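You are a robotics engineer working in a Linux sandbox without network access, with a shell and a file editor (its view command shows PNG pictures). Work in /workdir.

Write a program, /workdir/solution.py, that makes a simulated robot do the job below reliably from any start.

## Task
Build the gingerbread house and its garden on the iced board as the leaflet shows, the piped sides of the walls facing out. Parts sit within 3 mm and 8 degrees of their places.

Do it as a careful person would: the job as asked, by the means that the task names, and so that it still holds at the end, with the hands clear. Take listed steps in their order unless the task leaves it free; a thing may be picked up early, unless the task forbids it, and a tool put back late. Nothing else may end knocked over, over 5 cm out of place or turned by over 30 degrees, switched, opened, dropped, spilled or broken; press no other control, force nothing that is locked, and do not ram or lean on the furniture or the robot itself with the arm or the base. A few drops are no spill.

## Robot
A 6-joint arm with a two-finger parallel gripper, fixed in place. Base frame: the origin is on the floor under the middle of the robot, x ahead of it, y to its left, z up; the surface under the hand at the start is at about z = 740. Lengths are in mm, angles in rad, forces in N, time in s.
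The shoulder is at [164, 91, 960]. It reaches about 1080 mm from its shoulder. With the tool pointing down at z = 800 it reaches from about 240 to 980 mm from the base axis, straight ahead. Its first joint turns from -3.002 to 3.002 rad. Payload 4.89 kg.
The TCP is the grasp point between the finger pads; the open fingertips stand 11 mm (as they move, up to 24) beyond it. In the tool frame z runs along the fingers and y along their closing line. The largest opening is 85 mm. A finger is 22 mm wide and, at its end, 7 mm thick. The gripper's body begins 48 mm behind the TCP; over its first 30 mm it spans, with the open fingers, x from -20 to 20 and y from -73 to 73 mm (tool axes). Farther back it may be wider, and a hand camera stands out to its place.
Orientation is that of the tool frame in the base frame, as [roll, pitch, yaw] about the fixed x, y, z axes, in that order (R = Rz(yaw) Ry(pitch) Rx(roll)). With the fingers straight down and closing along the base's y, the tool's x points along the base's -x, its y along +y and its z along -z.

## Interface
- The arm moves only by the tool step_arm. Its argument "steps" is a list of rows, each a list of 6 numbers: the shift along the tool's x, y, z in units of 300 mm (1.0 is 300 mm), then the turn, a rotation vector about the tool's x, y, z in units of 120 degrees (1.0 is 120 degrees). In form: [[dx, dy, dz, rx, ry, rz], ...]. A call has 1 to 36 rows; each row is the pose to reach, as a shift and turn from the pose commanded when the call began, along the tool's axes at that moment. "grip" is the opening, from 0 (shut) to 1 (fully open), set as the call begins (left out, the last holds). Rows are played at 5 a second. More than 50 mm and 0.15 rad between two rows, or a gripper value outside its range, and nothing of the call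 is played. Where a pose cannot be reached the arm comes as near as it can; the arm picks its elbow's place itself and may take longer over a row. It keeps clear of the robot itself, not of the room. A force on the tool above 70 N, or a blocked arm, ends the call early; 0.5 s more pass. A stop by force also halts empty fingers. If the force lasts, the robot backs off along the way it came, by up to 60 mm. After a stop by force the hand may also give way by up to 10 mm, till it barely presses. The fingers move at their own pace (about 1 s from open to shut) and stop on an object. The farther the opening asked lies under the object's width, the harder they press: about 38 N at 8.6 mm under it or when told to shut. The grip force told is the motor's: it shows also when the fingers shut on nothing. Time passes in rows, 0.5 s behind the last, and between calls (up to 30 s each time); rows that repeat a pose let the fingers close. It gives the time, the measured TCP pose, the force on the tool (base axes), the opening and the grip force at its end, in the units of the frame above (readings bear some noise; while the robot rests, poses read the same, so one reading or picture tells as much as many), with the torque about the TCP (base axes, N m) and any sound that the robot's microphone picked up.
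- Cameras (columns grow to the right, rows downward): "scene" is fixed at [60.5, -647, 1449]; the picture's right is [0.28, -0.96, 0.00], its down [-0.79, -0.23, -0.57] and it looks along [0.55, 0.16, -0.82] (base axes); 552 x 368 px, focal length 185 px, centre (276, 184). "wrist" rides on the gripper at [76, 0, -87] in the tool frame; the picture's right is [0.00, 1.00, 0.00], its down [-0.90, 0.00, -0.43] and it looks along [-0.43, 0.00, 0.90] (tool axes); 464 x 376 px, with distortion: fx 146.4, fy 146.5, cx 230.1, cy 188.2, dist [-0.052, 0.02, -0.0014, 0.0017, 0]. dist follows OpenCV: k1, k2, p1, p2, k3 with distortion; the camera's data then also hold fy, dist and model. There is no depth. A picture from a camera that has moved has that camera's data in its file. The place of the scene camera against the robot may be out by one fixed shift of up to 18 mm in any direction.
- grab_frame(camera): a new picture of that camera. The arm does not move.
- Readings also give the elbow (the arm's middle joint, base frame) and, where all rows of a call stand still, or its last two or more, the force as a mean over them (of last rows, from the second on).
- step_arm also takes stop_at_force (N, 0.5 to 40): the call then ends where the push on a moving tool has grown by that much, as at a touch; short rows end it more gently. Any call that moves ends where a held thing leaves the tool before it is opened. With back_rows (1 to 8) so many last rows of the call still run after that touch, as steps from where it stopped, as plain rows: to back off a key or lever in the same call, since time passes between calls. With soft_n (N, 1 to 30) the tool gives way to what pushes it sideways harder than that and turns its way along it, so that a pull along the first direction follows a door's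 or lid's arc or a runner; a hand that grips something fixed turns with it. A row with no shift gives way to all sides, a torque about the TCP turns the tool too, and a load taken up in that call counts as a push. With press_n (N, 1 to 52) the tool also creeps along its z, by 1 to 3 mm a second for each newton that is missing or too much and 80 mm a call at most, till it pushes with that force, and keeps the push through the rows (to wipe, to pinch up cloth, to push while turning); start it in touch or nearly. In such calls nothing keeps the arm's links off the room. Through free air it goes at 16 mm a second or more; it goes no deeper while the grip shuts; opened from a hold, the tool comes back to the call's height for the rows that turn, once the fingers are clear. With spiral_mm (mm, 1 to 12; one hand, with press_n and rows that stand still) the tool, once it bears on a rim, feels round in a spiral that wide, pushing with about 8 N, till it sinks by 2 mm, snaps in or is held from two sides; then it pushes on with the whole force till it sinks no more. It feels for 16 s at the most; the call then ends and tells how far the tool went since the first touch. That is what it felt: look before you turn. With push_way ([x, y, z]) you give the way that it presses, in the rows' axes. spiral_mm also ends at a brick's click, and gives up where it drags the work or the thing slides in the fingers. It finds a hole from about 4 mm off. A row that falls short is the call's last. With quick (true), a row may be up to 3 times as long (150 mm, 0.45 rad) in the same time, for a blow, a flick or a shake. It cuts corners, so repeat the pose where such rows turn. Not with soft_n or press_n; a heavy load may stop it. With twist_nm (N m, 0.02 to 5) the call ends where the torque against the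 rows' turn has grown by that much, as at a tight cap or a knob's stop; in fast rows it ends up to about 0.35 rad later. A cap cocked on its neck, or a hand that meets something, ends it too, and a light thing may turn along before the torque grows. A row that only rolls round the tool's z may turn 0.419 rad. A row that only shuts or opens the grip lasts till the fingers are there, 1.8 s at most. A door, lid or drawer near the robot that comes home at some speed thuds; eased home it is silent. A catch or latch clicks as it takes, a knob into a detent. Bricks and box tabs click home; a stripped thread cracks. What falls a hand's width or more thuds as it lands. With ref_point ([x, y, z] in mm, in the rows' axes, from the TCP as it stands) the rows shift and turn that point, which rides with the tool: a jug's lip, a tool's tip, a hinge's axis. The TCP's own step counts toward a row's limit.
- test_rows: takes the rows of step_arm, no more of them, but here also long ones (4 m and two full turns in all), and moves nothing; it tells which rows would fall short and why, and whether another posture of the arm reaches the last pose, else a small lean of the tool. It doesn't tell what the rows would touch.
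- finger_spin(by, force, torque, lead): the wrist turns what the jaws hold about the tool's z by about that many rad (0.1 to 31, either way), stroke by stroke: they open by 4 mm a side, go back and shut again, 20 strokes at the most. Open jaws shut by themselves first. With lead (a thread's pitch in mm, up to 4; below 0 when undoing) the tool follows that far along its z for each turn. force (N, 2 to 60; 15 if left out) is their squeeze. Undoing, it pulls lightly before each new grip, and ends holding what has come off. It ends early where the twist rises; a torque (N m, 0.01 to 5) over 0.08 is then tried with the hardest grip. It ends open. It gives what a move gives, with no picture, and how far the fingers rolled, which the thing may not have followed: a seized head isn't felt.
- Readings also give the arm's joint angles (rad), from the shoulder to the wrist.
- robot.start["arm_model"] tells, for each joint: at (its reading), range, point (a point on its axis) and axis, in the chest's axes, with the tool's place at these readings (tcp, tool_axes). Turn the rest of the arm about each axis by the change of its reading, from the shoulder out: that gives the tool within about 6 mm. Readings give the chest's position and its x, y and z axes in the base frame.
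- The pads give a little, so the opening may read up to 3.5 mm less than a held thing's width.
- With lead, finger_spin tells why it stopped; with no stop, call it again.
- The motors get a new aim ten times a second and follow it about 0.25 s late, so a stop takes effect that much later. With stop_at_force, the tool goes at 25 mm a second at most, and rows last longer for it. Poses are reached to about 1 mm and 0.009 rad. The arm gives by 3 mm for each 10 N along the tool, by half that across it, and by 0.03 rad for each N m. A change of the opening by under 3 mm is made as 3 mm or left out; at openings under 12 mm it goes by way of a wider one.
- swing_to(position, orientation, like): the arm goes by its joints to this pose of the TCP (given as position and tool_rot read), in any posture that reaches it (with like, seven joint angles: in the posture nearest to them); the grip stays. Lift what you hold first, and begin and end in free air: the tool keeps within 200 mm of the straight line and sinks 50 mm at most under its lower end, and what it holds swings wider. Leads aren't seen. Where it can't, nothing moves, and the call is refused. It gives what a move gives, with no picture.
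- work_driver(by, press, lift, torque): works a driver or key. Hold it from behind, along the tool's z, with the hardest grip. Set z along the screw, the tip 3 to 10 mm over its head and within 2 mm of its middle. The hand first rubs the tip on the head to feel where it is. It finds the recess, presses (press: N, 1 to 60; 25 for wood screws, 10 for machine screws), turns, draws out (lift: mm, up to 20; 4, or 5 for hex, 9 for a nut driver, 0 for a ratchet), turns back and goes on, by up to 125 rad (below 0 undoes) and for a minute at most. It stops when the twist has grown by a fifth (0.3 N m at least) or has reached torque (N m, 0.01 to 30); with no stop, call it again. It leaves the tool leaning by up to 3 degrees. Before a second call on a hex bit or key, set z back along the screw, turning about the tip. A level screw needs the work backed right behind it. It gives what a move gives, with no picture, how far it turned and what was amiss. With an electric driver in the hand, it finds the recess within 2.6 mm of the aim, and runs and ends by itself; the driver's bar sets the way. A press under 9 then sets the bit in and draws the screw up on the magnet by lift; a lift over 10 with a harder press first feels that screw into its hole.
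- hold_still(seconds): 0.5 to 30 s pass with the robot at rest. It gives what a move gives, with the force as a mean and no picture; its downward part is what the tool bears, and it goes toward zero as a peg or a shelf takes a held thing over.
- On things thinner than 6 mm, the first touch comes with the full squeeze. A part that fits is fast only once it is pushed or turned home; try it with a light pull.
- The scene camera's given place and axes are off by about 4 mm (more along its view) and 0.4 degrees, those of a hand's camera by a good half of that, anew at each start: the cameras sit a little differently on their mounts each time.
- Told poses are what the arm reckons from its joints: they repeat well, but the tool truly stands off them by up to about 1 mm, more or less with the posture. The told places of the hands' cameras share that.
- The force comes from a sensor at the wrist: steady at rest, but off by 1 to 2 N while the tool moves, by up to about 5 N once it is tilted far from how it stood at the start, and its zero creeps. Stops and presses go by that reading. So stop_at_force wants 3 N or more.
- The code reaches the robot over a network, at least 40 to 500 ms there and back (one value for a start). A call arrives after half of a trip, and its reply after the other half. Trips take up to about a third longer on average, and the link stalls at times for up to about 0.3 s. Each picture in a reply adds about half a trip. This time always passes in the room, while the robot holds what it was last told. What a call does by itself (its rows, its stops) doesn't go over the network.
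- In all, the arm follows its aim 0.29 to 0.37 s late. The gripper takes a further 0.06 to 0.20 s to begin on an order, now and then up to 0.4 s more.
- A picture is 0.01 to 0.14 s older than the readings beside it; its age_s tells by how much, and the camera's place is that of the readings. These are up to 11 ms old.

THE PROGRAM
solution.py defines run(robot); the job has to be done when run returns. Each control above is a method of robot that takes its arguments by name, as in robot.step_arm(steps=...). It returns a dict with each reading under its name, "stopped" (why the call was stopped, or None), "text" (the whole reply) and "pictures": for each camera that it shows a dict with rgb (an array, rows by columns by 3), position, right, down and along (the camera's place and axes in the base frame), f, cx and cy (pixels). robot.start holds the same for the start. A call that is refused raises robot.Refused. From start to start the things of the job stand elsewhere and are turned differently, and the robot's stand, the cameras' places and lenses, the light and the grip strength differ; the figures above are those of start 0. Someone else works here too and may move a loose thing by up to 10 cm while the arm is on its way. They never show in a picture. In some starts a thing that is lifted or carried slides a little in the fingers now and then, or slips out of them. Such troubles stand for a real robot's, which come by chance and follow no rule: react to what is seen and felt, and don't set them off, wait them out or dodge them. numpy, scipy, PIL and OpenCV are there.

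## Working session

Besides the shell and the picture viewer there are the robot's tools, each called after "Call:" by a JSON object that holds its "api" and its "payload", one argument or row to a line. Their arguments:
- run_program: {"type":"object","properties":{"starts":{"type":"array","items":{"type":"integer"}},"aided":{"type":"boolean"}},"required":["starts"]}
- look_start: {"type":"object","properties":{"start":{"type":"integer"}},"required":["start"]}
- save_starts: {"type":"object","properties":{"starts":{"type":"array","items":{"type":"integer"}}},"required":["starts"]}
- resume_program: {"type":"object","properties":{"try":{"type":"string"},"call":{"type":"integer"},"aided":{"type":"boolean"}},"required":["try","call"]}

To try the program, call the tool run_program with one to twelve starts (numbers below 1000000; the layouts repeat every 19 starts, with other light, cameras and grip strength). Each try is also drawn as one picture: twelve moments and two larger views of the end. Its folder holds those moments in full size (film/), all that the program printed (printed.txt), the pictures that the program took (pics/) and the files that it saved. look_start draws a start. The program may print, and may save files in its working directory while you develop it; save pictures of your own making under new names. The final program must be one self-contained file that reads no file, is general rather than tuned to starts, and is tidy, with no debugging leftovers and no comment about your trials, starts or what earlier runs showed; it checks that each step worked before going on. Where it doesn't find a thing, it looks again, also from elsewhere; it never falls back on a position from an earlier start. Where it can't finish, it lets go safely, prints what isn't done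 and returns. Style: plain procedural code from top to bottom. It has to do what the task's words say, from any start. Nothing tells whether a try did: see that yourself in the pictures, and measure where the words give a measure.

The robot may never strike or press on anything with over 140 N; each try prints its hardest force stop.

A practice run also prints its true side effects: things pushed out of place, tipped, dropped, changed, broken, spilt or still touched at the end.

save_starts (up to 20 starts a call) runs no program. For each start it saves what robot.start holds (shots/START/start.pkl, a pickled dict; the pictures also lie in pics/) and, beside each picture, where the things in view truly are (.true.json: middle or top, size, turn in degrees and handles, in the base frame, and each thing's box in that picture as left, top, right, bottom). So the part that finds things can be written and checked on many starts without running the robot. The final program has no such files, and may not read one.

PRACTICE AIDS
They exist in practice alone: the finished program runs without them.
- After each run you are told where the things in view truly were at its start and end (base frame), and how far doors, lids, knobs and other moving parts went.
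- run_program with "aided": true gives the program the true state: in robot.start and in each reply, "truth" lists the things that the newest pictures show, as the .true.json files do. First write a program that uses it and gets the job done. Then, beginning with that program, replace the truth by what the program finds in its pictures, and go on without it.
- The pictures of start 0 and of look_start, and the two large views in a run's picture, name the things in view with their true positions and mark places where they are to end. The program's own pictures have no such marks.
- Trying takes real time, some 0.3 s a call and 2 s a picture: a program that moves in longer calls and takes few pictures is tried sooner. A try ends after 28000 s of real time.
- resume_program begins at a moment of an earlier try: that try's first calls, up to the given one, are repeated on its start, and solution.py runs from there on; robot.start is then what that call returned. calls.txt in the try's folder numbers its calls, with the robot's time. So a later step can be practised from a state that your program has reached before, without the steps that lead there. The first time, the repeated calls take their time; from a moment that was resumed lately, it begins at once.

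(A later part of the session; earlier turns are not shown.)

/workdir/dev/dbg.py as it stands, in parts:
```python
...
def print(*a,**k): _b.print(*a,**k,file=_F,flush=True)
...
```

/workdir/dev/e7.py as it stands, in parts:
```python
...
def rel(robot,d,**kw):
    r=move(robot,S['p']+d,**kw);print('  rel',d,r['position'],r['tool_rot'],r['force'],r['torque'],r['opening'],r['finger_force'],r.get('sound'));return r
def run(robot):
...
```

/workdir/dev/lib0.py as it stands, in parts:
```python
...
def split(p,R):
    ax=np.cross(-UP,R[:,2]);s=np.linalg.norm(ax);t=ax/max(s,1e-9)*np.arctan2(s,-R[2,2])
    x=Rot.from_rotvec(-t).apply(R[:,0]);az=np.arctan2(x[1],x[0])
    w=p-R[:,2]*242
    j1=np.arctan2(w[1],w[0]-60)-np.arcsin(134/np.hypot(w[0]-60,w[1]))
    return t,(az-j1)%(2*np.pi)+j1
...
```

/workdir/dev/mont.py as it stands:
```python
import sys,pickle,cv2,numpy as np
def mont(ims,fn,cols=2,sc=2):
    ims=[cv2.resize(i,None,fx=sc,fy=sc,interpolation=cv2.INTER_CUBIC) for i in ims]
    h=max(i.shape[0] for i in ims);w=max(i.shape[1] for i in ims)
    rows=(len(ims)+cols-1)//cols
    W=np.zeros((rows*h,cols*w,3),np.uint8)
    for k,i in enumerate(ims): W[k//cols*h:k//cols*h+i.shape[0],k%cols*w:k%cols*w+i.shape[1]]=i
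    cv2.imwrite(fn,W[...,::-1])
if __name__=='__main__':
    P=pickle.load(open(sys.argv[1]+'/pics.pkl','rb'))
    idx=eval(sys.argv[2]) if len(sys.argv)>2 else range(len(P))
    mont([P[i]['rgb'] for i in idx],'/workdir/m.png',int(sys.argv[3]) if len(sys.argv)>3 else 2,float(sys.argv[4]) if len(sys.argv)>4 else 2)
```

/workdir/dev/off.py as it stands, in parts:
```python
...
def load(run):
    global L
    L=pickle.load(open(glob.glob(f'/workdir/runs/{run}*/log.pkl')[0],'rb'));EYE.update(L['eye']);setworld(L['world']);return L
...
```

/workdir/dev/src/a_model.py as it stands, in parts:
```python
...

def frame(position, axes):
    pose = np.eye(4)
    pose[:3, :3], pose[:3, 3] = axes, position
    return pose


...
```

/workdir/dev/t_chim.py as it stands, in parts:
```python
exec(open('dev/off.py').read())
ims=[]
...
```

```bash
cd /workdir; cat runs/016_start8/printed.txt | cut -c1-400 | head -40; echo; grep -v "^fit\|^held" runs/016_start8/log.txt | cut -c1-150 | tail -n +151 | grep -v "fit board\|rack \[" 
```

```text
[('door', 'tries'), ('roof', 'unseen'), ('ridge', 'unseen'), ('chimney', 'tries'), ('snowman', 'unseen'), ('man', 'lost')]
calls 342 real 852 cpu 40

  lower 11.5 [ 0.69 -0.05  0.29  0.01  0.   -0.01] [ 0.5  0.6 -0.1]
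  lower 6 [ 0.69 -0.05  0.49  0.01  0.   -0.01] [ 0.2  0.8 -0.6]
  lower -0.8 [-0.1  -0.22 -0.61  0.01  0.   -0.01] [0.2 1.7 3.2]
SEATED forked tree
   fit forked tree [209] share 0.62 d [0.8 0.  0.  0.2 0.  0. ] (560.2,-373.9,750.0 yaw -137.6 tilt 0.2)
===== pointed tree
   fit pointed tree [211] share 0.59 d [ 0.1 -0.   0.   0.1  0.   0. ] (254.0,-574.8,744.0 yaw -136.7 tilt 0.1)
plan (np.float64(2.0), '(253.9,-574.7,830.5 yaw 43.3 tilt 179.9)', '(398.4,-521.8,846.5 yaw 132.4 tilt 180.0)')
gripped pointed tree 5.2 [ 0.14  0.1  -0.4  -0.   -0.01 -0.  ] [-0.4  0.5  0.1]
  lower 61.5 [-0.15  0.11  0.2  -0.    0.01  0.  ] [-0.4 -0.4 -0.4]
  lower 56 [-0.22  0.18 -0.3  -0.    0.    0.  ] [-0.6 -0.3  1.1]
  lower 31.5 [ 0.13  0.24  0.2  -0.    0.    0.  ] [ 0.1 -0.4 -0.3]
  lower 26 [-0.08  0.18  0.3  -0.    0.    0.  ] [ 0.3 -0.3  0.3]
  lower -0.8 [-0.15  0.25 -0.6  -0.    0.    0.  ] [-0.4 -0.2  1.4]
SEATED pointed tree
   fit pointed tree [226] share 0.54 d [ 1.2  0.4  0.  -0.1 -0.   0. ] (398.1,-520.8,760.0 yaw -47.6 tilt 0.1)
===== pointed tree
   fit pointed tree [228] share 0.61 d [ 0.2 -0.   0.  -0.1 -0.   0.1] (611.6,-219.0,744.0 yaw -141.3 tilt 0.1)
plan (np.float64(2.0), '(611.7,-219.1,830.5 yaw 38.7 tilt 179.9)', '(559.5,-371.8,846.5 yaw 132.4 tilt 180.0)')
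gripped pointed tree 5.7 [ 0.46 -0.13 -0.3  -0.   -0.   -0.  ] [ 0.  -0.2  0.4]
  lower 61.5 [-0.22  0.15  0.3  -0.    0.    0.  ] [0.7 0.9 0.3]
  lower 56 [-0.42  0.37  0.5  -0.   -0.    0.  ] [-0.2 -0.5  0.4]
  lower 31.5 [-0.22  0.15  0.3  -0.    0.    0.  ] [ 0.7 -0.8  1.1]
  lower 26 [-0.22  0.01 -0.1  -0.    0.    0.  ] [ 0.6 -0.4  0.6]
  lower -0.8 [-0.3 -0.2 -0.4 -0.  -0.   0. ] [0.2 0.1 2.6]
SEATED pointed tree
   fit pointed tree [243] share 0.59 d [ 1.5  0.5  0.   0.3  0.  -0. ] (561.8,-373.5,760.0 yaw -47.4 tilt 0.3)
===== snowman
   fit snowman [245] share 0.63 d [-0.1  0.   0.  -0.3 -0.   0. ] (227.8,-524.5,744.0 yaw -136.8 tilt 0.3)
plan (np.float64(1.0), '(228.0,-524.7,803.0 yaw 43.2 tilt 179.7)', '(336.0,-456.7,809.0 yaw 42.6 tilt 180.0)')
gripped snowman 5.2 [-0.05  0.14 -0.2   0.   -0.   -0.  ] [0.  1.  0.3]
  lower 11.5 [-0.19  0.06 -0.2   0.    0.   -0.  ] [-0.6  0.1  0.1]
  lower 6 [-0.26  0.13 -0.4   0.    0.   -0.  ] [-0.4  0.5  2.7]
  lower -0.8 [ 0.03  0.26 -0.8   0.    0.   -0.  ] [-0.5  0.3  2.3]
SEATED snowman
   fit snowman [258] share 0.00 d [ 0.  0.  0.  0.  0. -0.] (335.8,-454.9,750.0 yaw -137.5 tilt 0.0)
===== man
   fit man [260] share 0.61 d [ 0.3 -0.2 -0.  -0.  -0.   0. ] (180.0,-568.5,744.0 yaw -136.7 tilt 0.0)
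plan (np.float64(1.1), '(180.1,-568.5,805.3 yaw 43.3 tilt 180.0)', '(362.6,-410.1,811.3 yaw 42.5 tilt 180.0)')
gripped man 5.2 [-0.27  0.19  0.08  0.   -0.   -0.  ] [1.4 0.  0.5]
  lower 11.5 [ 0.01  0.6  -0.3   0.   -0.    0.  ] [-0.4 -0.2 -0.7]
  lower 6 [0.07 0.38 0.2  0.   0.   0.  ] [-0.2 -0.7 -0.6]
  lower -0.8 [-0.07  0.39 -0.6   0.    0.    0.  ] [-0.5 -0.1  1.3]
SEATED man
   fit man [273] share 0.49 d [ 0.8 -0.1 -0.  -0.5  0.  -0. ] (362.0,-410.9,750.0 yaw -137.5 tilt 0.5)
===== man
   fit man [275] share 0.34 d [ 0.4 -0.1 -0.  -0.1  0.  -0. ] (616.6,-144.9,744.0 yaw -141.4 tilt 0.1)
===== lollipop
   fit lollipop [277, 279] share 0.86 d [ 0.2 -0.2  0.6  0.  -0.  -0. ] (142.2,-453.9,785.9 yaw -0.0 tilt 0.6)
plan (np.float64(1.0), '(142.2,-453.9,797.9 yaw -60.0 tilt 180.0)', '(352.0,-345.4,803.0 yaw -137.5 tilt 178.9)')
gripped lollipop 17.2 [ 0.13  0.54 -0.23  0.01 -0.    0.  ] [0.2 0.7 0.1]
  lower 11.5 [-0.36  0.1   0.12 -0.    0.   -0.  ] [0.4 0.4 0.3]
  lower 6 [ 0.48 -0.23 -0.47  0.    0.   -0.  ] [-0.1 -1.9  0.5]
  lower -0.8 [ 0.41 -0.31 -1.27 -0.    0.   -0.  ] [-0.6 -0.4  2.7]
SEATED lollipop
   fit lollipop [293] share 0.62 d [ 0.6  0.2 -0.4 -0.   0.1 -0. ] (353.2,-345.5,790.6 yaw -77.6 tilt 0.1)
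===== lollipop
   fit lollipop [295, 297] share 0.87 d [ 0.  -0.1  0.1  0.   0.   0. ] (509.6,-89.5,786.2 yaw 0.0 tilt 1.3)
plan (np.float64(1.0), '(509.6,-89.5,798.2 yaw -60.0 tilt 180.0)', '(391.2,-309.8,803.0 yaw 162.4 tilt 179.3)')
gripped lollipop 17.6 [ 0.06  0.21 -0.16 -0.   -0.   -0.  ] [0.4 0.4 0.2]
  lower 11.5 [-0.07  0.06  0.26  0.   -0.   -0.  ] [-0.3  0.1  0.1]
  lower 6 [ 0.25 -0.26 -0.34  0.01  0.   -0.  ] [-1.5 -1.  -0.2]
  lower -0.8 [-0.01 -0.72 -1.63  0.01 -0.   -0.  ] [-1.1  0.4  3.4]
SEATED lollipop
   fit lollipop [310] share 0.69 d [ 0.3  0.8 -0.5  0.   0.  -0. ] (392.0,-311.5,790.5 yaw -137.7 tilt 0.0)
===== fence
   fit fence [312] share 0.61 d [ 0.2 -0.  -0.   0.2 -0.   0.1] (107.1,-636.6,744.0 yaw -136.6 tilt 0.2)
plan (np.float64(1.3), '(107.0,-636.5,784.0 yaw 43.4 tilt 179.8)', '(302.1,-392.1,790.0 yaw 42.3 tilt 180.0)')
gripped fence 5.7 [ 0.44 -0.15 -0.2   0.    0.   -0.  ] [0.4 0.6 0.1]
  lower 11.5 [ 0.31  0.09 -0.3   0.   -0.    0.  ] [ 0.2 -0.5 -0.2]
  lower 6 [ 0.23  0.02  0.    0.   -0.    0.  ] [-0.4  0.  -1.1]
  lower -0.8 [ 0.38  0.16 -1.    0.   -0.    0.  ] [ 0.3 -0.5  3.2]
SEATED fence
   fit fence [325] share 0.70 d [ 0.3  0.2  0.  -1.5 -0.   0.2] (301.6,-391.7,750.0 yaw -137.5 tilt 1.5)
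===== fence
   fit fence [327] share 0.62 d [-0.2  0.1  0.   0.2 -0.   0.2] (695.8,-83.3,744.0 yaw -141.2 tilt 0.2)
plan (np.float64(1.3), '(695.7,-83.2,784.0 yaw 38.8 tilt 179.8)', '(442.2,-263.4,790.0 yaw 42.3 tilt 180.0)')
gripped fence 5.7 [-0.51 -0.05 -0.1   0.   -0.   -0.  ] [0.  0.2 0.5]
  lower 11.5 [0.12 0.24 0.4  0.   0.   0.  ] [ 1.  -0.1  0.7]
  lower 6 [ 0.09 -0.18  0.1   0.   -0.    0.  ] [-0.1 -0.4  0.5]
  lower -0.8 [ 0.02 -0.11 -0.9   0.    0.    0.  ] [ 0.4 -0.6  1.5]
SEATED fence
   fit fence [340] share 0.63 d [-0.1  0.1  0.  -0.8 -0.   0.2] (442.7,-264.3,750.0 yaw -137.4 tilt 0.8)
                                                                                                                                                      
[('door', 'tries'), ('roof', 'unseen'), ('ridge', 'unseen'), ('chimney', 'tries'), ('snowman', 'unseen'), ('man', 'lost')]
```

View /workdir/runs/016_start8/film.png

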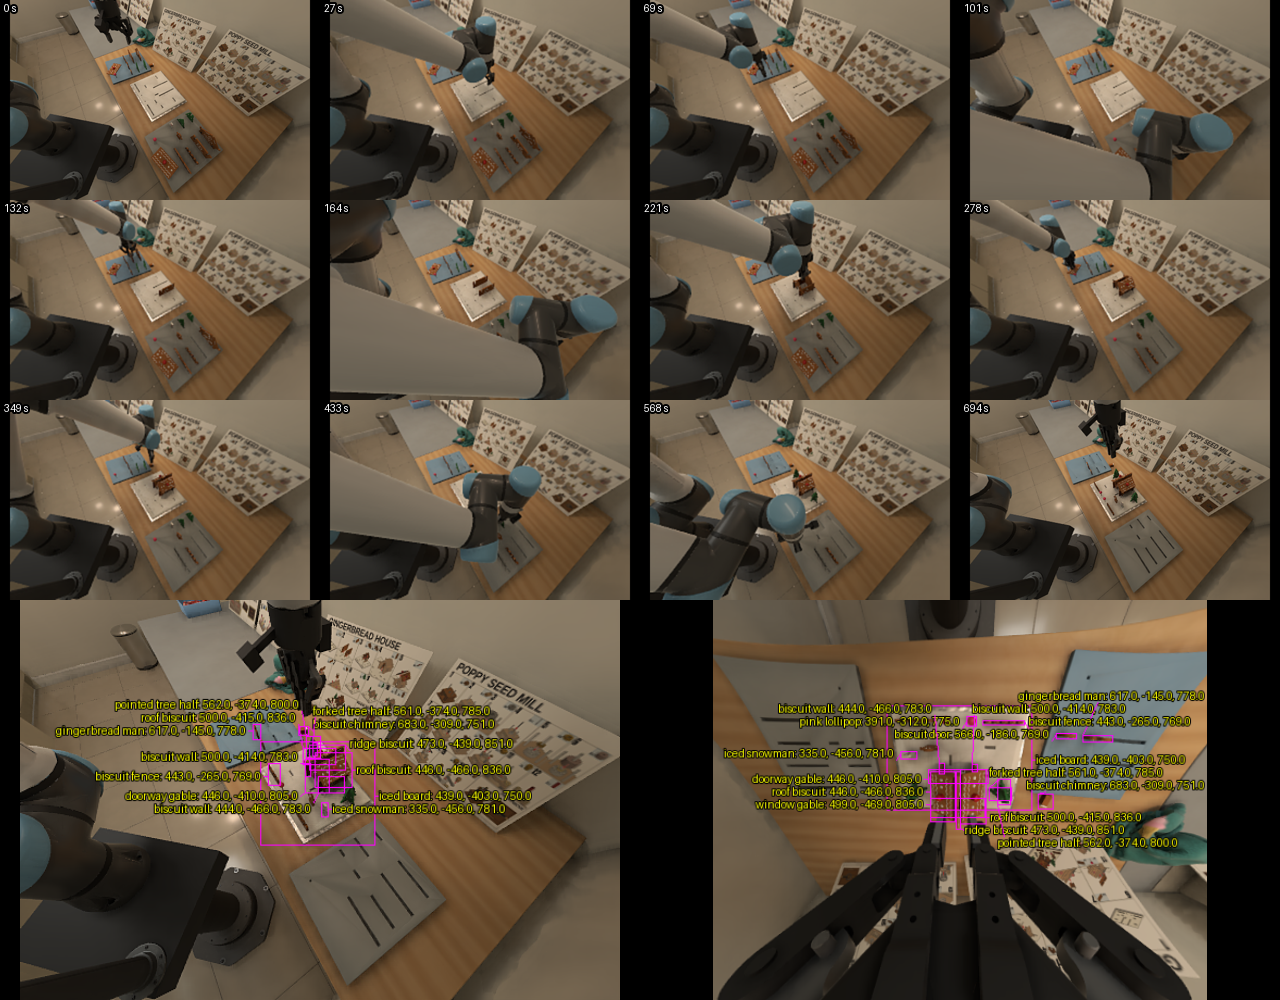

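```bash
cd /workdir; cat > t1.py <<'E'
exec(open('dev/off.py').read()); load('016_start8')
import collections,re
c=collections.Counter()
for i,(k,kw,r,aim) in enumerate(L['calls']):
    for l in r['text'].split('\n'):
        c[re.sub(r'-?\d+\.?\d*','#',l)[:150]]+=1
for k,v in c.most_common(): print(v,k)
for i in range(117,128):
    k,kw,r,aim=L['calls'][i]
    print(i+1,k,{a:(len(b) if a=='steps' else b) for a,b in kw.items()},{a:r.get(a) for a in ('time_s','position','force','torque','opening','finger_force')})
E
python t1.py; grep -n -i "broke\|side" runs/016_start8/calls.txt | head; sed -n 118,127p runs/016_start8/calls.txt | cut -c1-200
```

```text
255 time_s: #
255 position: [#, #, #]
255 tool_rot: [#, #, #]
255 force: [#, #, #]
255 torque: [#, #, #]
255 opening: #
255 finger_force: #
255 joint angles: [#, #, #, #, #, #, #]
255 elbow: [#, #, #]
255 joints allow a turn about the tool's z of: [#, #]
255 chest position: [#, #, #]
255 chest axes: [[#, #, #], [#, #, #], [#, #, #]]
176 mean force: [#, #, #]
87 taken
3 stopped in row #: the force on the tool changed by as much as was asked; the commanded pose now lies on the row's line, as far along as the tool got
118 step_arm {'steps': 25} {'time_s': 241.4, 'position': [57.6, -515.3, 826.1], 'force': [-0.2, 1.0, -0.3], 'torque': [-0.13, -0.04, 0.03], 'opening': 18.1, 'finger_force': 0.1}
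119 step_arm {'steps': 6, 'stop_at_force': 8} {'time_s': 244.0, 'position': [57.4, -515.7, 786.2], 'force': [0.7, 1.2, 0.3], 'torque': [-0.18, 0.11, 0.04], 'opening': 18.1, 'finger_force': 0.1}
120 step_arm {'steps': 3, 'grip': 0.0} {'time_s': 245.5, 'position': [57.4, -515.6, 786.2], 'force': [0.6, 1.3, 0.1], 'torque': [-0.17, 0.09, 0.04], 'opening': 16.0, 'finger_force': 26.5}
121 step_arm {'steps': 2} {'time_s': 246.6, 'position': [57.7, -515.0, 801.9], 'force': [0.3, 0.2, -0.8], 'torque': [-0.02, 0.05, 0.01], 'opening': 15.1, 'finger_force': 27.0}
122 step_arm {'steps': 19} {'time_s': 251.2, 'position': [435.5, -473.2, 875.2], 'force': [1.3, 0.7, -0.1], 'torque': [-0.12, 0.17, 0.08], 'opening': 14.7, 'finger_force': 26.8}
123 grab_frame {'camera': 'wrist'} {'time_s': None, 'position': None, 'force': None, 'torque': None, 'opening': None, 'finger_force': None}
124 step_arm {'steps': 9} {'time_s': 254.0, 'position': [435.0, -475.0, 853.1], 'force': [0.4, 1.1, 2.6], 'torque': [-0.23, 0.06, 0.01], 'opening': 14.7, 'finger_force': 27.0}
125 step_arm {'steps': 3, 'grip': 0.3176470588235294} {'time_s': 255.7, 'position': [435.0, -475.0, 852.1], 'force': [0.7, 0.9, -0.1], 'torque': [-0.11, 0.07, 0.01], 'opening': 26.9, 'finger_force': 0.0}
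126 step_arm {'steps': 3} {'time_s': 257.0, 'position': [416.3, -492.0, 883.0], 'force': [0.7, 1.2, 0.6], 'torque': [-0.18, 0.14, -0.01], 'opening': 26.9, 'finger_force': 0.1}
127 step_arm {'steps': 29} {'time_s': 263.6, 'position': [462.3, -449.8, 891.6], 'force': [0.3, 0.2, 0.0], 'torque': [-0.02, 0.05, 0.03], 'opening': 26.9, 'finger_force': 0.0}
128 grab_frame {'camera': 'wrist'} {'time_s': None, 'position': None, 'force': None, 'torque': None, 'opening': None, 'finger_force': None}
118 241.4 s step_arm
119 244.0 s step_arm
120 245.5 s step_arm
121 246.6 s step_arm
122 251.2 s step_arm
123 251.3 s grab_frame
124 254.0 s step_arm
125 255.7 s step_arm
126 257.0 s step_arm
127 263.6 s step_arm
```

```bash
cd /workdir; cat runs/016_start12/printed.txt | cut -c1-400 | head; grep -v "^held" runs/016_start12/log.txt | cut -c1-150 | grep -v "fit board\|rack \[\|  lower [0-9]" 
```

```text
calls 354 real 843 cpu 35
   fit roof [25, 27] share 0.66 d [-0.1  0.1  0.   0.5 -1.8 -0. ] (144.1,-641.0,754.2 yaw 56.1 tilt 0.3)
   fit roof [25, 27] share 0.64 d [-0. -0.  0. -0. -0.  0.] (144.1,-641.0,754.0 yaw 56.2 tilt 0.0)
   fit roof [29, 31] share 0.77 d [-0.3 -0.1  0.6 -0.   0.8  0.2] (767.5,-75.9,754.4 yaw 87.2 tilt 0.2)
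   fit roof [29, 31] share 0.76 d [ 0.  0.  0. -0. -0. -0.] (767.5,-75.9,754.0 yaw 87.2 tilt 0.0)
   fit lollipop [33, 35] share 0.84 d [ 0.3 -0.2 -0.7  0.   0.   0. ] (427.6,-376.0,749.5 yaw 0.3 tilt 1.7)
   fit lollipop [33, 35] share 0.90 d [-0.   0.2 -0.1  4.  -1.3 -0. ] (427.6,-376.0,749.9 yaw -117.1 tilt 81.1)
   fit lollipop [37, 39] share 0.87 d [-0.  -0.3 -1.1 -0.   0.  -0. ] (625.8,-186.2,786.5 yaw -2.3 tilt 2.6)
   fit chimney [41, 43] share 0.56 d [-0.9 -0.   2.2  1.4 -0.6 -1. ] (595.7,-203.6,772.8 yaw 141.3 tilt 1.5)
   fit chimney [41, 43] share 0.43 d [ 0.1 -0.3  0.   0.   0.  -0.3] (595.8,-203.3,771.5 yaw 141.0 tilt 0.0)
   fit chimney [41, 43] share 0.78 d [-0.4 -0.6  1.4 -0.8  0.1 -1.1] (594.7,-202.4,772.0 yaw -128.8 tilt 0.0)
   fit chimney [41, 43] share 0.69 d [-0.   0.1  0.  -0.   0.   0.1] (594.8,-202.5,771.5 yaw -128.7 tilt 0.0)
===== wall
   fit wall [45] share 0.77 d [ 0.1  0.   0.  -0.3  0.  -0.1] (317.3,-751.7,744.0 yaw -136.4 tilt 0.3)
plan (np.float64(1.0), '(317.5,-751.9,804.0 yaw 43.6 tilt 179.7)', '(583.4,-530.5,810.0 yaw 135.1 tilt 180.0)')
gripped wall 4.8 [0.07 0.42 0.5  0.   0.   0.  ] [-0.3  0.2 -0.4]
  lower -0.8 [-0.46  0.14 -0.51 -0.   -0.    0.  ] [0.2 0.3 1.7]
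SEATED wall
   fit wall [58] share 0.81 d [ 0.1  0.5 -0.   0.5  0.  -0.1] (583.5,-530.5,750.0 yaw -45.1 tilt 0.6)
===== wall
   fit wall [60] share 0.81 d [-0.2  0.   0.  -0.   0.  -0.1] (840.7,-214.7,744.0 yaw -137.8 tilt 0.0)
plan (np.float64(1.0), '(840.7,-214.7,804.0 yaw -137.8 tilt 180.0)', '(636.8,-477.0,810.0 yaw 135.0 tilt 180.0)')
gripped wall 4.8 [-0.13 -0.    0.31 -0.   -0.   -0.  ] [-0.3  0.1  1.1]
  lower -0.8 [ 0.2   0.07 -0.71  0.    0.   -0.  ] [-1.  -0.6  2.7]
SEATED wall
   fit wall [73] share 0.87 d [-0.4  0.6 -0.   0.2 -0.   0.2] (637.1,-477.2,750.0 yaw 135.3 tilt 0.2)
===== window gable
   fit window gable [75] share 0.75 d [ 0.7  0.1  0.  -0.2  0.  -0.1] (362.1,-792.3,744.0 yaw -136.3 tilt 0.2)
plan (np.float64(1.0), '(362.3,-792.6,824.0 yaw 43.7 tilt 179.8)', '(638.7,-531.6,840.0 yaw -135.0 tilt 180.0)')
gripped window gable 4.4 [ 0.05 -0.2   0.1  -0.   -0.   -0.  ] [-0.1  0.   0.2]
  lower -0.8 [-0.21  0.18 -0.5   0.   -0.   -0.  ] [-0.2  0.2  2.9]
SEATED window gable
   fit window gable [90] share 0.61 d [-0.6  0.1 -0.   0.5  0.   0.2] (637.8,-532.1,760.0 yaw 45.2 tilt 0.5)
===== doorway gable
   fit doorway gable [92] share 0.73 d [ 0.1  0.1  0.  -0.3  0.  -0. ] (877.1,-262.9,744.0 yaw -137.8 tilt 0.3)
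plan (np.float64(1.0), '(877.4,-263.2,824.0 yaw 42.2 tilt 179.7)', '(581.7,-475.1,840.0 yaw 45.0 tilt 180.0)')
gripped doorway gable 4.1 [ 0.03  0.02  0.01  0.    0.   -0.  ] [ 0.2 -0.7  0. ]
  lower -0.8 [ 0.35 -0.08 -0.71  0.01  0.    0.  ] [-0.3  0.2  2.3]
SEATED doorway gable
   fit doorway gable [107] share 0.63 d [-1.1  0.  -0.   0.6 -0.  -0.3] (582.3,-474.4,760.0 yaw -135.2 tilt 0.6)
===== door
   fit door [109] share 0.49 d [ 0.5 -0.  -0.  -0.1  0.  -0. ] (688.9,-278.1,744.0 yaw -137.7 tilt 0.1)
plan None
   fit door [111] share 0.53 d [ 0. -0. -0.  0.  0.  0.] (688.9,-278.1,744.0 yaw -137.7 tilt 0.1)
plan None
   fit door [113] share 0.53 d [ 0.1 -0.  -0.  -0.   0.  -0. ] (688.9,-278.1,744.0 yaw -137.7 tilt 0.1)
plan None
===== roof
   fit roof [115, 117] share 0.69 d [ 0.1  0.1  0.1 -0.4  0.  -0. ] (144.0,-640.9,754.1 yaw 56.1 tilt 0.4)
   fit roof [115, 117] share 0.68 d [-0. -0.  0. -0. -0.  0.] (144.0,-640.9,754.0 yaw 56.2 tilt 0.0)
plan (np.float64(2.8), '(144.0,-640.9,786.0 yaw 146.2 tilt 180.0)', '(574.3,-539.0,853.0 yaw 45.1 tilt 140.0)')
gripped roof 13.9 [-0.58  0.01 -0.2   0.    0.    0.  ] [-0.3 -0.4  1. ]
  lower -0.8 [ 1.25  0.43 -2.1  -0.    0.   -0.01] [-0.1 -0.8  6.9]
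NOT SEATED roof
   fit roof [128] share 0.18 d [ 1.4  0.6 -0.5  0.4  0.2 -0.1] (590.6,-525.3,828.4 yaw -44.9 tilt 40.4)
===== roof
   fit roof [130, 132] share 0.80 d [ 0.   0.1 -0.1 -0.3  0.  -0. ] (767.4,-75.8,753.9 yaw 87.2 tilt 0.3)
   fit roof [130, 132] share 0.81 d [-0. -0. -0. -0.  0.  0.] (767.4,-75.8,754.0 yaw 87.2 tilt 0.0)
plan (np.float64(2.8), '(767.4,-75.8,786.0 yaw 177.2 tilt 180.0)', '(645.5,-468.3,853.0 yaw 45.1 tilt 140.0)')
gripped roof 14.5 [-0.13 -0.05  0.   -0.    0.   -0.  ] [-0.4 -0.4  0.4]
  lower -0.8 [-0.52 -0.   -1.78 -0.   -0.   -0.  ] [1.5 1.4 3.4]
SEATED roof
   fit roof [143] share 0.25 d [-1.3  1.2  0.8  0.8 -0.3 -0.2] (631.2,-480.7,828.3 yaw -44.9 tilt 39.2)
===== ridge
   fit ridge [145] share 0.77 d [ 0.3 -0.1  0.   0.3 -0.   0.1] (244.9,-675.7,744.0 yaw -136.3 tilt 0.3)
plan (np.float64(1.2), '(244.7,-675.5,788.0 yaw 43.7 tilt 179.7)', '(610.1,-503.7,883.5 yaw 135.1 tilt 180.0)')
gripped ridge 4.8 [-0.08 -0.27 -0.1  -0.    0.   -0.  ] [ 0.2 -0.6  0.1]
  lower -0.8 [-0.05 -0.31  0.1  -0.   -0.01  0.  ] [0.2 0.7 0.4]
SEATED ridge
   fit ridge [158] share 0.22 d [ 0.1  0.3 -0.  -1.1  0.  -0.1] (610.4,-503.6,839.5 yaw -45.1 tilt 1.1)
===== chimney
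   fit chimney [160, 162] share 0.81 d [ 0.2  0.   0.1  0.4 -0.2 -0.1] (594.7,-202.6,771.6 yaw -128.8 tilt 0.4)
   fit chimney [160, 162] share 0.77 d [-0.  -0.1 -0.   0.  -0.   0. ] (594.7,-202.6,771.5 yaw -128.8 tilt 0.0)
   fit chimney [160, 162] share 0.54 d [ 1.4 -0.3  0.9 -1.1 -0.4  0. ] (595.7,-203.6,772.4 yaw -38.6 tilt 1.2)
   fit chimney [160, 162] share 0.51 d [-0.1  0.2  0.  -0.  -0.  -0.2] (595.8,-203.4,771.5 yaw -38.8 tilt 0.0)
plan (np.float64(2.3), '(594.7,-202.6,797.5 yaw 51.2 tilt 180.0)', '(610.1,-503.7,905.0 yaw 45.1 tilt 180.0)')
  ! 164 stopped in row 4: the force on the tool changed by as much as was asked; the commanded pose now lies on the row's line, as far along as the to
   fit chimney [167, 169] share 0.78 d [-0.1  0.3 -0.   0.1 -0.2  0.5] (595.0,-202.6,771.5 yaw -128.3 tilt 0.2)
   fit chimney [167, 169] share 0.77 d [ 0.  -0.  -0.   0.  -0.   0.2] (594.9,-202.6,771.5 yaw -128.1 tilt 0.0)
   fit chimney [167, 169] share 0.55 d [-1.1 -0.2  0.8 -1.8 -1.   0.3] (593.7,-202.0,772.3 yaw -38.5 tilt 2.1)
   fit chimney [167, 169] share 0.51 d [-0.1  0.4  0.  -0.  -0.  -0.1] (593.9,-201.6,771.5 yaw -38.5 tilt 0.0)
plan (np.float64(2.3), '(594.9,-202.6,797.5 yaw 51.9 tilt 180.0)', '(610.1,-503.7,905.0 yaw 45.1 tilt 180.0)')
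  ! 171 stopped in row 5: the force on the tool changed by as much as was asked; the commanded pose now lies on the row's line, as far along as the to
   fit chimney [174, 176] share 0.78 d [ 0.1  0.1  0.5  0.5 -0.2 -0.5] (595.0,-202.7,772.0 yaw -128.5 tilt 0.5)
   fit chimney [174, 176] share 0.70 d [-0.  -0.1  0.   0.  -0.   0.1] (594.9,-202.7,771.5 yaw -128.5 tilt 0.0)
   fit chimney [174, 176] share 0.54 d [ 1.6 -0.4  1.3 -1.6 -0.5 -0.4] (596.0,-203.9,772.8 yaw -38.5 tilt 1.7)
   fit chimney [174, 176] share 0.40 d [-0.2  0.4  0.   0.  -0.  -0.3] (596.1,-203.4,771.5 yaw -38.8 tilt 0.0)
plan (np.float64(2.3), '(594.9,-202.7,797.5 yaw 51.5 tilt 180.0)', '(610.1,-503.7,905.0 yaw 45.1 tilt 180.0)')
  ! 178 stopped in row 4: the force on the tool changed by as much as was asked; the commanded pose now lies on the row's line, as far along as the to
===== forked tree
   fit forked tree [181] share 0.68 d [ 0.2  0.1  0.  -0.1  0.   0.1] (459.9,-698.6,744.0 yaw -136.2 tilt 0.1)
plan (np.float64(1.0), '(459.9,-698.6,808.0 yaw 43.8 tilt 179.9)', '(539.5,-588.7,814.0 yaw 45.1 tilt 180.0)')
gripped forked tree 4.1 [ 0.22 -0.11 -0.39  0.   -0.   -0.01] [-0.4  0.   0.7]
  lower -0.8 [ 0.41  0.02 -0.61  0.    0.    0.  ] [0.  0.1 2.8]
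SEATED forked tree
   fit forked tree [194] share 0.66 d [-0.3  0.1  0.   1.  -0.  -0. ] (539.8,-588.5,750.0 yaw -134.9 tilt 1.0)
===== forked tree
   fit forked tree [196] share 0.58 d [ 0.4  0.2  0.  -0.3  0.   0. ] (777.3,-353.0,744.0 yaw -137.7 tilt 0.3)
plan (np.float64(1.0), '(777.6,-353.3,808.0 yaw 42.3 tilt 179.7)', '(694.8,-432.8,814.0 yaw 45.1 tilt 180.0)')
gripped forked tree 4.1 [ 0.18  0.32  0.3  -0.   -0.   -0.  ] [-0.3 -0.2  0.6]
  lower -0.8 [-0.03 -0.01 -1.    0.   -0.    0.  ] [-0.1 -0.1  3.2]
SEATED forked tree
   fit forked tree [209] share 0.71 d [0.6 0.3 0.  1.1 0.  0. ] (695.0,-433.8,750.0 yaw -134.9 tilt 1.1)
===== pointed tree
   fit pointed tree [211] share 0.55 d [ 0.1  0.2  0.   0.  -0.   0. ] (418.7,-655.2,744.0 yaw -136.3 tilt 0.0)
plan (np.float64(2.0), '(418.7,-655.2,830.5 yaw 43.7 tilt 180.0)', '(539.8,-588.8,846.5 yaw 135.0 tilt 180.0)')
gripped pointed tree 4.4 [ 0.    0.03 -0.4   0.    0.   -0.  ] [-0.8 -0.4  0.4]
  ! 216 stopped in row 4: the held thing left the tool; the commanded pose is now the measured one []
  lower -0.8 [-0.3  -0.06  0.29  0.   -0.   -0.  ] [ 0.1 -0.1  0.5]
SEATED pointed tree
   fit pointed tree [226] share 0.04 d [ 0.3  0.   0.  -0.3  0.  -0. ] (539.4,-588.8,760.0 yaw -45.0 tilt 0.3)
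===== pointed tree
   fit pointed tree [228] share 0.65 d [ 0.3  0.1  0.  -0.   0.   0. ] (736.8,-308.9,744.0 yaw -137.7 tilt 0.0)
plan (np.float64(2.0), '(736.8,-308.9,830.5 yaw 42.3 tilt 180.0)', '(694.8,-433.0,846.5 yaw 135.0 tilt 180.0)')
gripped pointed tree 4.1 [ 0.14  0.1  -0.1  -0.   -0.   -0.  ] [ 0.  -0.3  0.2]
  lower -0.8 [ 0.22  0.1  -0.5   0.    0.    0.  ] [-1.1 -0.1  1.2]
SEATED pointed tree
   fit pointed tree [243] share 0.59 d [-0.1  0.4  0.   1.3  0.  -0. ] (694.9,-432.2,760.0 yaw -44.9 tilt 1.3)
===== snowman
   fit snowman [245] share 0.72 d [-0.1  0.  -0.  -0.1 -0.  -0. ] (391.7,-604.8,744.0 yaw -136.3 tilt 0.1)
plan (np.float64(1.0), '(391.7,-604.9,803.0 yaw 43.7 tilt 179.9)', '(474.3,-526.5,809.0 yaw 45.1 tilt 180.0)')
gripped snowman 4.4 [ 0.09 -0.17 -0.3   0.    0.    0.  ] [-0.3  0.1  0.6]
  lower -0.8 [ 0.43 -0.22 -0.8   0.   -0.   -0.  ] [-0.5  0.8  2.7]
SEATED snowman
   fit snowman [258] share 0.00 d [ 0.  0.  0.  0.  0. -0.] (474.5,-526.4,750.0 yaw -134.9 tilt 0.0)
===== man
   fit man [260] share 0.61 d [ 0.4 -0.1 -0.   0.   0.   0.1] (344.4,-649.9,744.0 yaw -136.2 tilt 0.0)
plan (np.float64(1.2), '(344.4,-649.8,805.3 yaw 43.8 tilt 180.0)', '(499.2,-480.4,811.3 yaw 45.1 tilt 180.0)')
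gripped man 4.4 [-0.15 -0.07  0.28 -0.   -0.   -0.  ] [-0.4 -0.3 -0.1]
  lower -0.8 [-0.32  0.02 -0.4   0.01  0.    0.  ] [-0.5 -0.6  0.8]
SEATED man
   fit man [273] share 0.58 d [-0.2 -0.1 -0.   0.5 -0.  -0.1] (499.4,-479.8,750.0 yaw -135.0 tilt 0.5)
===== man
   fit man [275] share 0.42 d [ 0.7 -0.1 -0.  -0.1 -0.  -0.1] (736.8,-234.7,744.0 yaw -137.8 tilt 0.1)
plan (np.float64(1.1), '(736.9,-234.8,805.3 yaw 42.2 tilt 179.9)', '(596.1,-383.1,811.3 yaw 45.1 tilt 180.0)')
gripped man 4.4 [-0.3   0.01  0.48 -0.   -0.   -0.  ] [-0.2 -0.1 -0.1]
  lower -0.8 [-0.39 -0.43 -0.7   0.   -0.   -0.  ] [-0.2  0.4  0.4]
SEATED man
   fit man [288] share 0.56 d [ 0.2 -0.2 -0.   0.7 -0.  -0. ] (595.5,-383.4,750.0 yaw -134.9 tilt 0.7)
===== lollipop
   fit lollipop [290, 292] share 0.84 d [ 0.  -0.2  0.2  0.   0.   0. ] (427.3,-375.9,749.8 yaw -117.1 tilt 81.1)
   fit lollipop [290, 292] share 0.91 d [-0.1  0.6 -0.   4.6 -0.8 -0. ] (427.3,-375.7,750.4 yaw -117.3 tilt 81.2)
plan (np.float64(8.5), '(423.1,-373.6,769.6 yaw -27.2 tilt 150.0)', '(490.0,-398.4,798.6 yaw 75.7 tilt 128.8)')
gripped lollipop 17.7 [-0.53  0.54 -0.11  0.   -0.   -0.  ] [0.1 0.3 0.4]
  lower -0.8 [-0.81 -0.39 -1.4   0.   -0.01  0.  ] [-0.3  0.6  3.6]
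SEATED lollipop
   fit lollipop [305] share 0.73 d [ 0.6 -1.1 -0.1  0.   0.  -0. ] (486.1,-417.2,790.9 yaw -15.0 tilt 0.0)
===== lollipop
   fit lollipop [307, 309] share 0.85 d [ 0.1 -0.3 -0.4 -0.   0.   0. ] (626.0,-186.5,786.1 yaw -0.0 tilt 1.4)
plan (np.float64(1.0), '(626.0,-186.5,798.1 yaw -150.0 tilt 180.0)', '(522.6,-379.1,803.0 yaw -85.0 tilt 179.4)')
gripped lollipop 17.7 [-0.06 -0.39 -0.37  0.01 -0.    0.  ] [-0.3 -0.6  0. ]
  ! 314 stopped in row 5: the held thing left the tool; the commanded pose is now the measured one []
  lower -0.8 [-0.31 -0.54 -0.14 -0.   -0.   -0.  ] [ 0.3 -0.1  0.3]
SEATED lollipop
   fit lollipop [322] share 0.00 d [ 0.  0.  0.  0.  0. -0.] (522.7,-379.2,791.0 yaw 64.9 tilt 0.0)
===== fence
   fit fence [324] share 0.72 d [ 0.3 -0.   0.   0.  -0.  -0.1] (272.3,-718.9,744.0 yaw -136.4 tilt 0.0)
plan (np.float64(1.3), '(272.3,-718.9,784.0 yaw 43.6 tilt 180.0)', '(437.0,-464.7,790.0 yaw 44.9 tilt 180.0)')
gripped fence 4.4 [ 0.36 -0.33 -0.3  -0.   -0.    0.  ] [-0.5  0.1  0. ]
  ! 329 stopped in row 5: the held thing left the tool; the commanded pose is now the measured one []
  lower -0.8 [-0.15 -0.03 -0.1   0.    0.   -0.  ] [ 0.1 -0.3  0.5]
SEATED fence
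   fit fence [337] share 0.00 d [ 0.  0.  0. -0.  0.  0.] (436.6,-464.5,750.0 yaw -134.9 tilt 0.0)
===== fence
   fit fence [339] share 0.68 d [ 0.   0.1  0.   0.5 -0.  -0. ] (811.3,-167.6,744.0 yaw -137.7 tilt 0.5)
plan (np.float64(1.3), '(811.0,-167.3,784.0 yaw 42.3 tilt 179.5)', '(570.8,-330.0,790.0 yaw 45.1 tilt 180.0)')
gripped fence 4.8 [ 0.13 -0.15  0.2   0.   -0.    0.  ] [-0.5  0.3  0. ]
  ! 344 stopped in row 6: the held thing left the tool; the commanded pose is now the measured one []
  lower -0.8 [ 0.11 -0.27 -0.4  -0.   -0.01  0.  ] [-0.5 -1.   0. ]
SEATED fence
   fit fence [352] share 0.00 d [ 0.  0.  0. -0. -0.  0.] (571.1,-330.1,750.0 yaw -135.0 tilt 0.0)
                                                                                                                                                      
[('door', 'tries'), ('roof', 'unseen'), ('roof', 'unseen'), ('ridge', 'unseen'), ('chimney', 'tries'), ('pointed tree', 'unseen'), ('snowman', 'unseen
```

```bash
cd /workdir; cat > t1.py <<'E'
exec(open('dev/off.py').read()); load('016_start12')
for a,b in ((212,217),(310,315),(325,330),(340,345),(118,126),(229,234)):
  for i in range(a,b):
    k,kw,r,aim=L['calls'][i]
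    print(i+1,k,{a:(len(b) if a=='steps' else b) for a,b in kw.items()},[r.get(a) for a in ('time_s','position','force','torque','opening','finger_force')])
    if r.get('stopped'): print((np.array(kw['steps'])[:7]*([300]*3+[120]*3)).round(0)); print(r['text'][:200] if i<220 else '')
  print()
E
python t1.py
```

```text
213 step_arm {'steps': 6, 'stop_at_force': 8} [439.9, [418.7, -655.2, 830.9], [-0.6, -0.2, 0.5], [0.02, -0.1, 0.03], 18.0, 0.0]
214 step_arm {'steps': 3, 'grip': 0.0} [441.8, [418.7, -655.2, 830.9], [-0.8, -0.4, 0.4], [0.06, -0.13, 0.04], 4.4, 38.3]
215 step_arm {'steps': 2} [443.0, [418.6, -654.7, 846.3], [-0.5, -0.8, -1.0], [0.1, -0.07, 0.0], 4.4, 37.8]
216 step_arm {'steps': 19} [444.4, [424.9, -651.4, 978.0], [-0.4, -1.0, -0.5], [0.15, -0.07, -0.01], 0.0, 32.9]
[[  -0.    0.  -44.   -0.    0.   -0.]
 [  -0.    0.  -88.   -0.    0.   -0.]
 [  -0.    0. -132.   -0.    0.   -0.]
 [  11.    3. -132.    0.    0.   -8.]
 [  22.    6. -132.    0.    0.  -15.]
 [  33.    9. -132.    0.    0.  -23.]
 [  44.   12. -132.    0.    0.  -30.]]
time_s: 444.4
position: [424.9, -651.4, 978.0]
tool_rot: [3.137, 0.001, 0.843]
force: [-0.4, -1.0, -0.5]
torque: [0.15, -0.07, -0.01]
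opening: 0.0
finger_force: 32.9
joint angles: [-1.241, 0.63, 0.0, 
217 grab_frame {'camera': 'wrist'} [None, None, None, None, None, None]

311 step_arm {'steps': 6, 'stop_at_force': 8} [640.6, [626.2, -186.8, 798.4], [-0.5, -0.6, -0.2], [0.08, -0.08, 0.01], 27.2, 0.2]
312 step_arm {'steps': 3, 'grip': 0.0} [642.4, [626.2, -186.8, 798.5], [-0.3, -0.6, 0.0], [0.07, -0.06, 0.01], 17.7, 40.9]
313 step_arm {'steps': 2} [643.5, [626.1, -186.6, 813.7], [0.0, -0.6, -0.8], [0.09, 0.01, -0.01], 17.7, 40.8]
314 step_arm {'steps': 17} [645.1, [612.9, -210.4, 945.3], [-0.4, 0.4, -0.8], [-0.05, -0.03, 0.0], 0.0, 31.1]
[[   0.    0.  -44.    0.    0.   -0.]
 [   0.    0.  -87.    0.    0.   -0.]
 [   0.    0. -131.    0.    0.   -0.]
 [  21.  -13. -131.    0.    0.   -7.]
 [  41.  -26. -131.    0.    0.  -14.]
 [  62.  -38. -131.    0.    0.  -21.]
 [  83.  -51. -131.   -0.    0.  -29.]]

315 grab_frame {'camera': 'wrist'} [None, None, None, None, None, None]

326 step_arm {'steps': 5, 'stop_at_force': 8} [673.1, [272.4, -718.4, 784.4], [-0.6, -0.3, 0.2], [0.05, -0.09, 0.0], 26.9, 0.0]
327 step_arm {'steps': 3, 'grip': 0.0} [675.0, [272.3, -718.4, 784.3], [-0.5, 0.1, 0.0], [-0.01, -0.07, 0.01], 4.4, 38.1]
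328 step_arm {'steps': 2} [676.2, [272.4, -718.7, 800.0], [0.0, -0.2, -1.4], [0.03, 0.0, 0.0], 4.4, 38.2]
329 step_arm {'steps': 15} [677.9, [306.2, -667.0, 910.2], [-0.9, 0.0, 0.0], [0.01, -0.14, 0.01], 0.0, 32.9]
[[  -0.    0.  -37.   -0.   -0.    0.]
 [  -0.    0.  -73.   -0.   -0.    0.]
 [  -0.    0. -110.   -0.   -0.    0.]
 [  42.  -10. -110.    0.   -0.    0.]
 [  84.  -20. -110.    0.   -0.    1.]
 [ 126.  -30. -110.    0.   -0.    1.]
 [ 169.  -40. -110.    0.   -0.    1.]]

330 grab_frame {'camera': 'wrist'} [None, None, None, None, None, None]

341 step_arm {'steps': 5, 'stop_at_force': 8} [707.2, [811.0, -167.1, 783.8], [-0.6, 0.2, 0.0], [-0.02, -0.09, 0.02], 18.0, 0.1]
342 step_arm {'steps': 3, 'grip': 0.0} [709.0, [811.0, -167.1, 783.8], [-0.5, 0.3, 0.0], [-0.04, -0.08, 0.02], 4.8, 38.5]
343 step_arm {'steps': 3} [710.3, [810.8, -167.2, 799.5], [-0.6, 0.6, -1.1], [-0.09, -0.06, -0.01], 4.8, 39.2]
344 step_arm {'steps': 15} [712.5, [736.5, -218.1, 909.3], [-0.2, 0.9, -0.1], [-0.13, -0.02, 0.0], 0.0, 32.7]
[[  -0.    0.  -36.   -0.   -0.   -0.]
 [  -0.    1.  -73.   -0.   -0.   -0.]
 [  -0.    1. -109.   -0.   -0.   -0.]
 [ -41.   -5. -109.    0.    0.   -1.]
 [ -82.  -11. -109.    0.    0.   -2.]
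 [-123.  -17. -109.    0.    0.   -2.]
 [-164.  -22. -109.    0.    0.   -3.]]

345 grab_frame {'camera': 'wrist'} [None, None, None, None, None, None]

119 step_arm {'steps': 5, 'stop_at_force': 8} [244.5, [144.5, -641.2, 786.1], [-0.3, -0.6, 0.6], [0.07, -0.03, 0.03], 18.0, 0.0]
120 step_arm {'steps': 3, 'grip': 0.0} [246.3, [144.5, -641.2, 786.2], [-0.3, -0.4, 1.0], [0.02, -0.03, 0.03], 13.9, 41.0]
121 step_arm {'steps': 2} [247.4, [144.5, -641.0, 801.5], [0.0, -0.9, -0.8], [0.12, 0.0, 0.0], 12.8, 41.0]
122 step_arm {'steps': 21} [252.4, [574.2, -539.3, 875.1], [0.6, -0.9, 0.4], [-0.05, 0.14, 0.11], 12.4, 40.6]
123 grab_frame {'camera': 'wrist'} [None, None, None, None, None, None]
124 step_arm {'steps': 9} [255.2, [573.7, -539.8, 854.4], [0.5, -1.7, 7.3], [0.08, 0.11, 0.18], 12.4, 40.9]
125 step_arm {'steps': 3, 'grip': 0.3176470588235294} [257.8, [573.6, -539.8, 854.5], [0.9, -1.5, 0.9], [0.02, 0.16, 0.16], 26.9, 0.0]
126 step_arm {'steps': 3} [259.2, [555.3, -557.7, 882.3], [0.8, -1.2, 0.0], [0.06, 0.1, 0.1], 26.9, 0.1]

230 step_arm {'steps': 6, 'stop_at_force': 8} [475.6, [737.0, -308.9, 830.6], [0.0, -0.4, 0.1], [0.05, 0.0, 0.01], 18.0, 0.1]
231 step_arm {'steps': 3, 'grip': 0.0} [477.6, [737.0, -308.9, 830.6], [0.0, -0.3, 0.2], [0.05, -0.02, 0.01], 4.1, 37.5]
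232 step_arm {'steps': 2} [478.8, [737.1, -308.9, 846.4], [-0.3, -0.1, -1.0], [0.01, -0.02, -0.01], 4.1, 37.8]
233 step_arm {'steps': 20} [483.5, [695.0, -433.0, 919.0], [0.1, 0.1, 0.0], [-0.02, 0.01, 0.04], 4.1, 36.8]
234 grab_frame {'camera': 'wrist'} [None, None, None, None, None, None]
```

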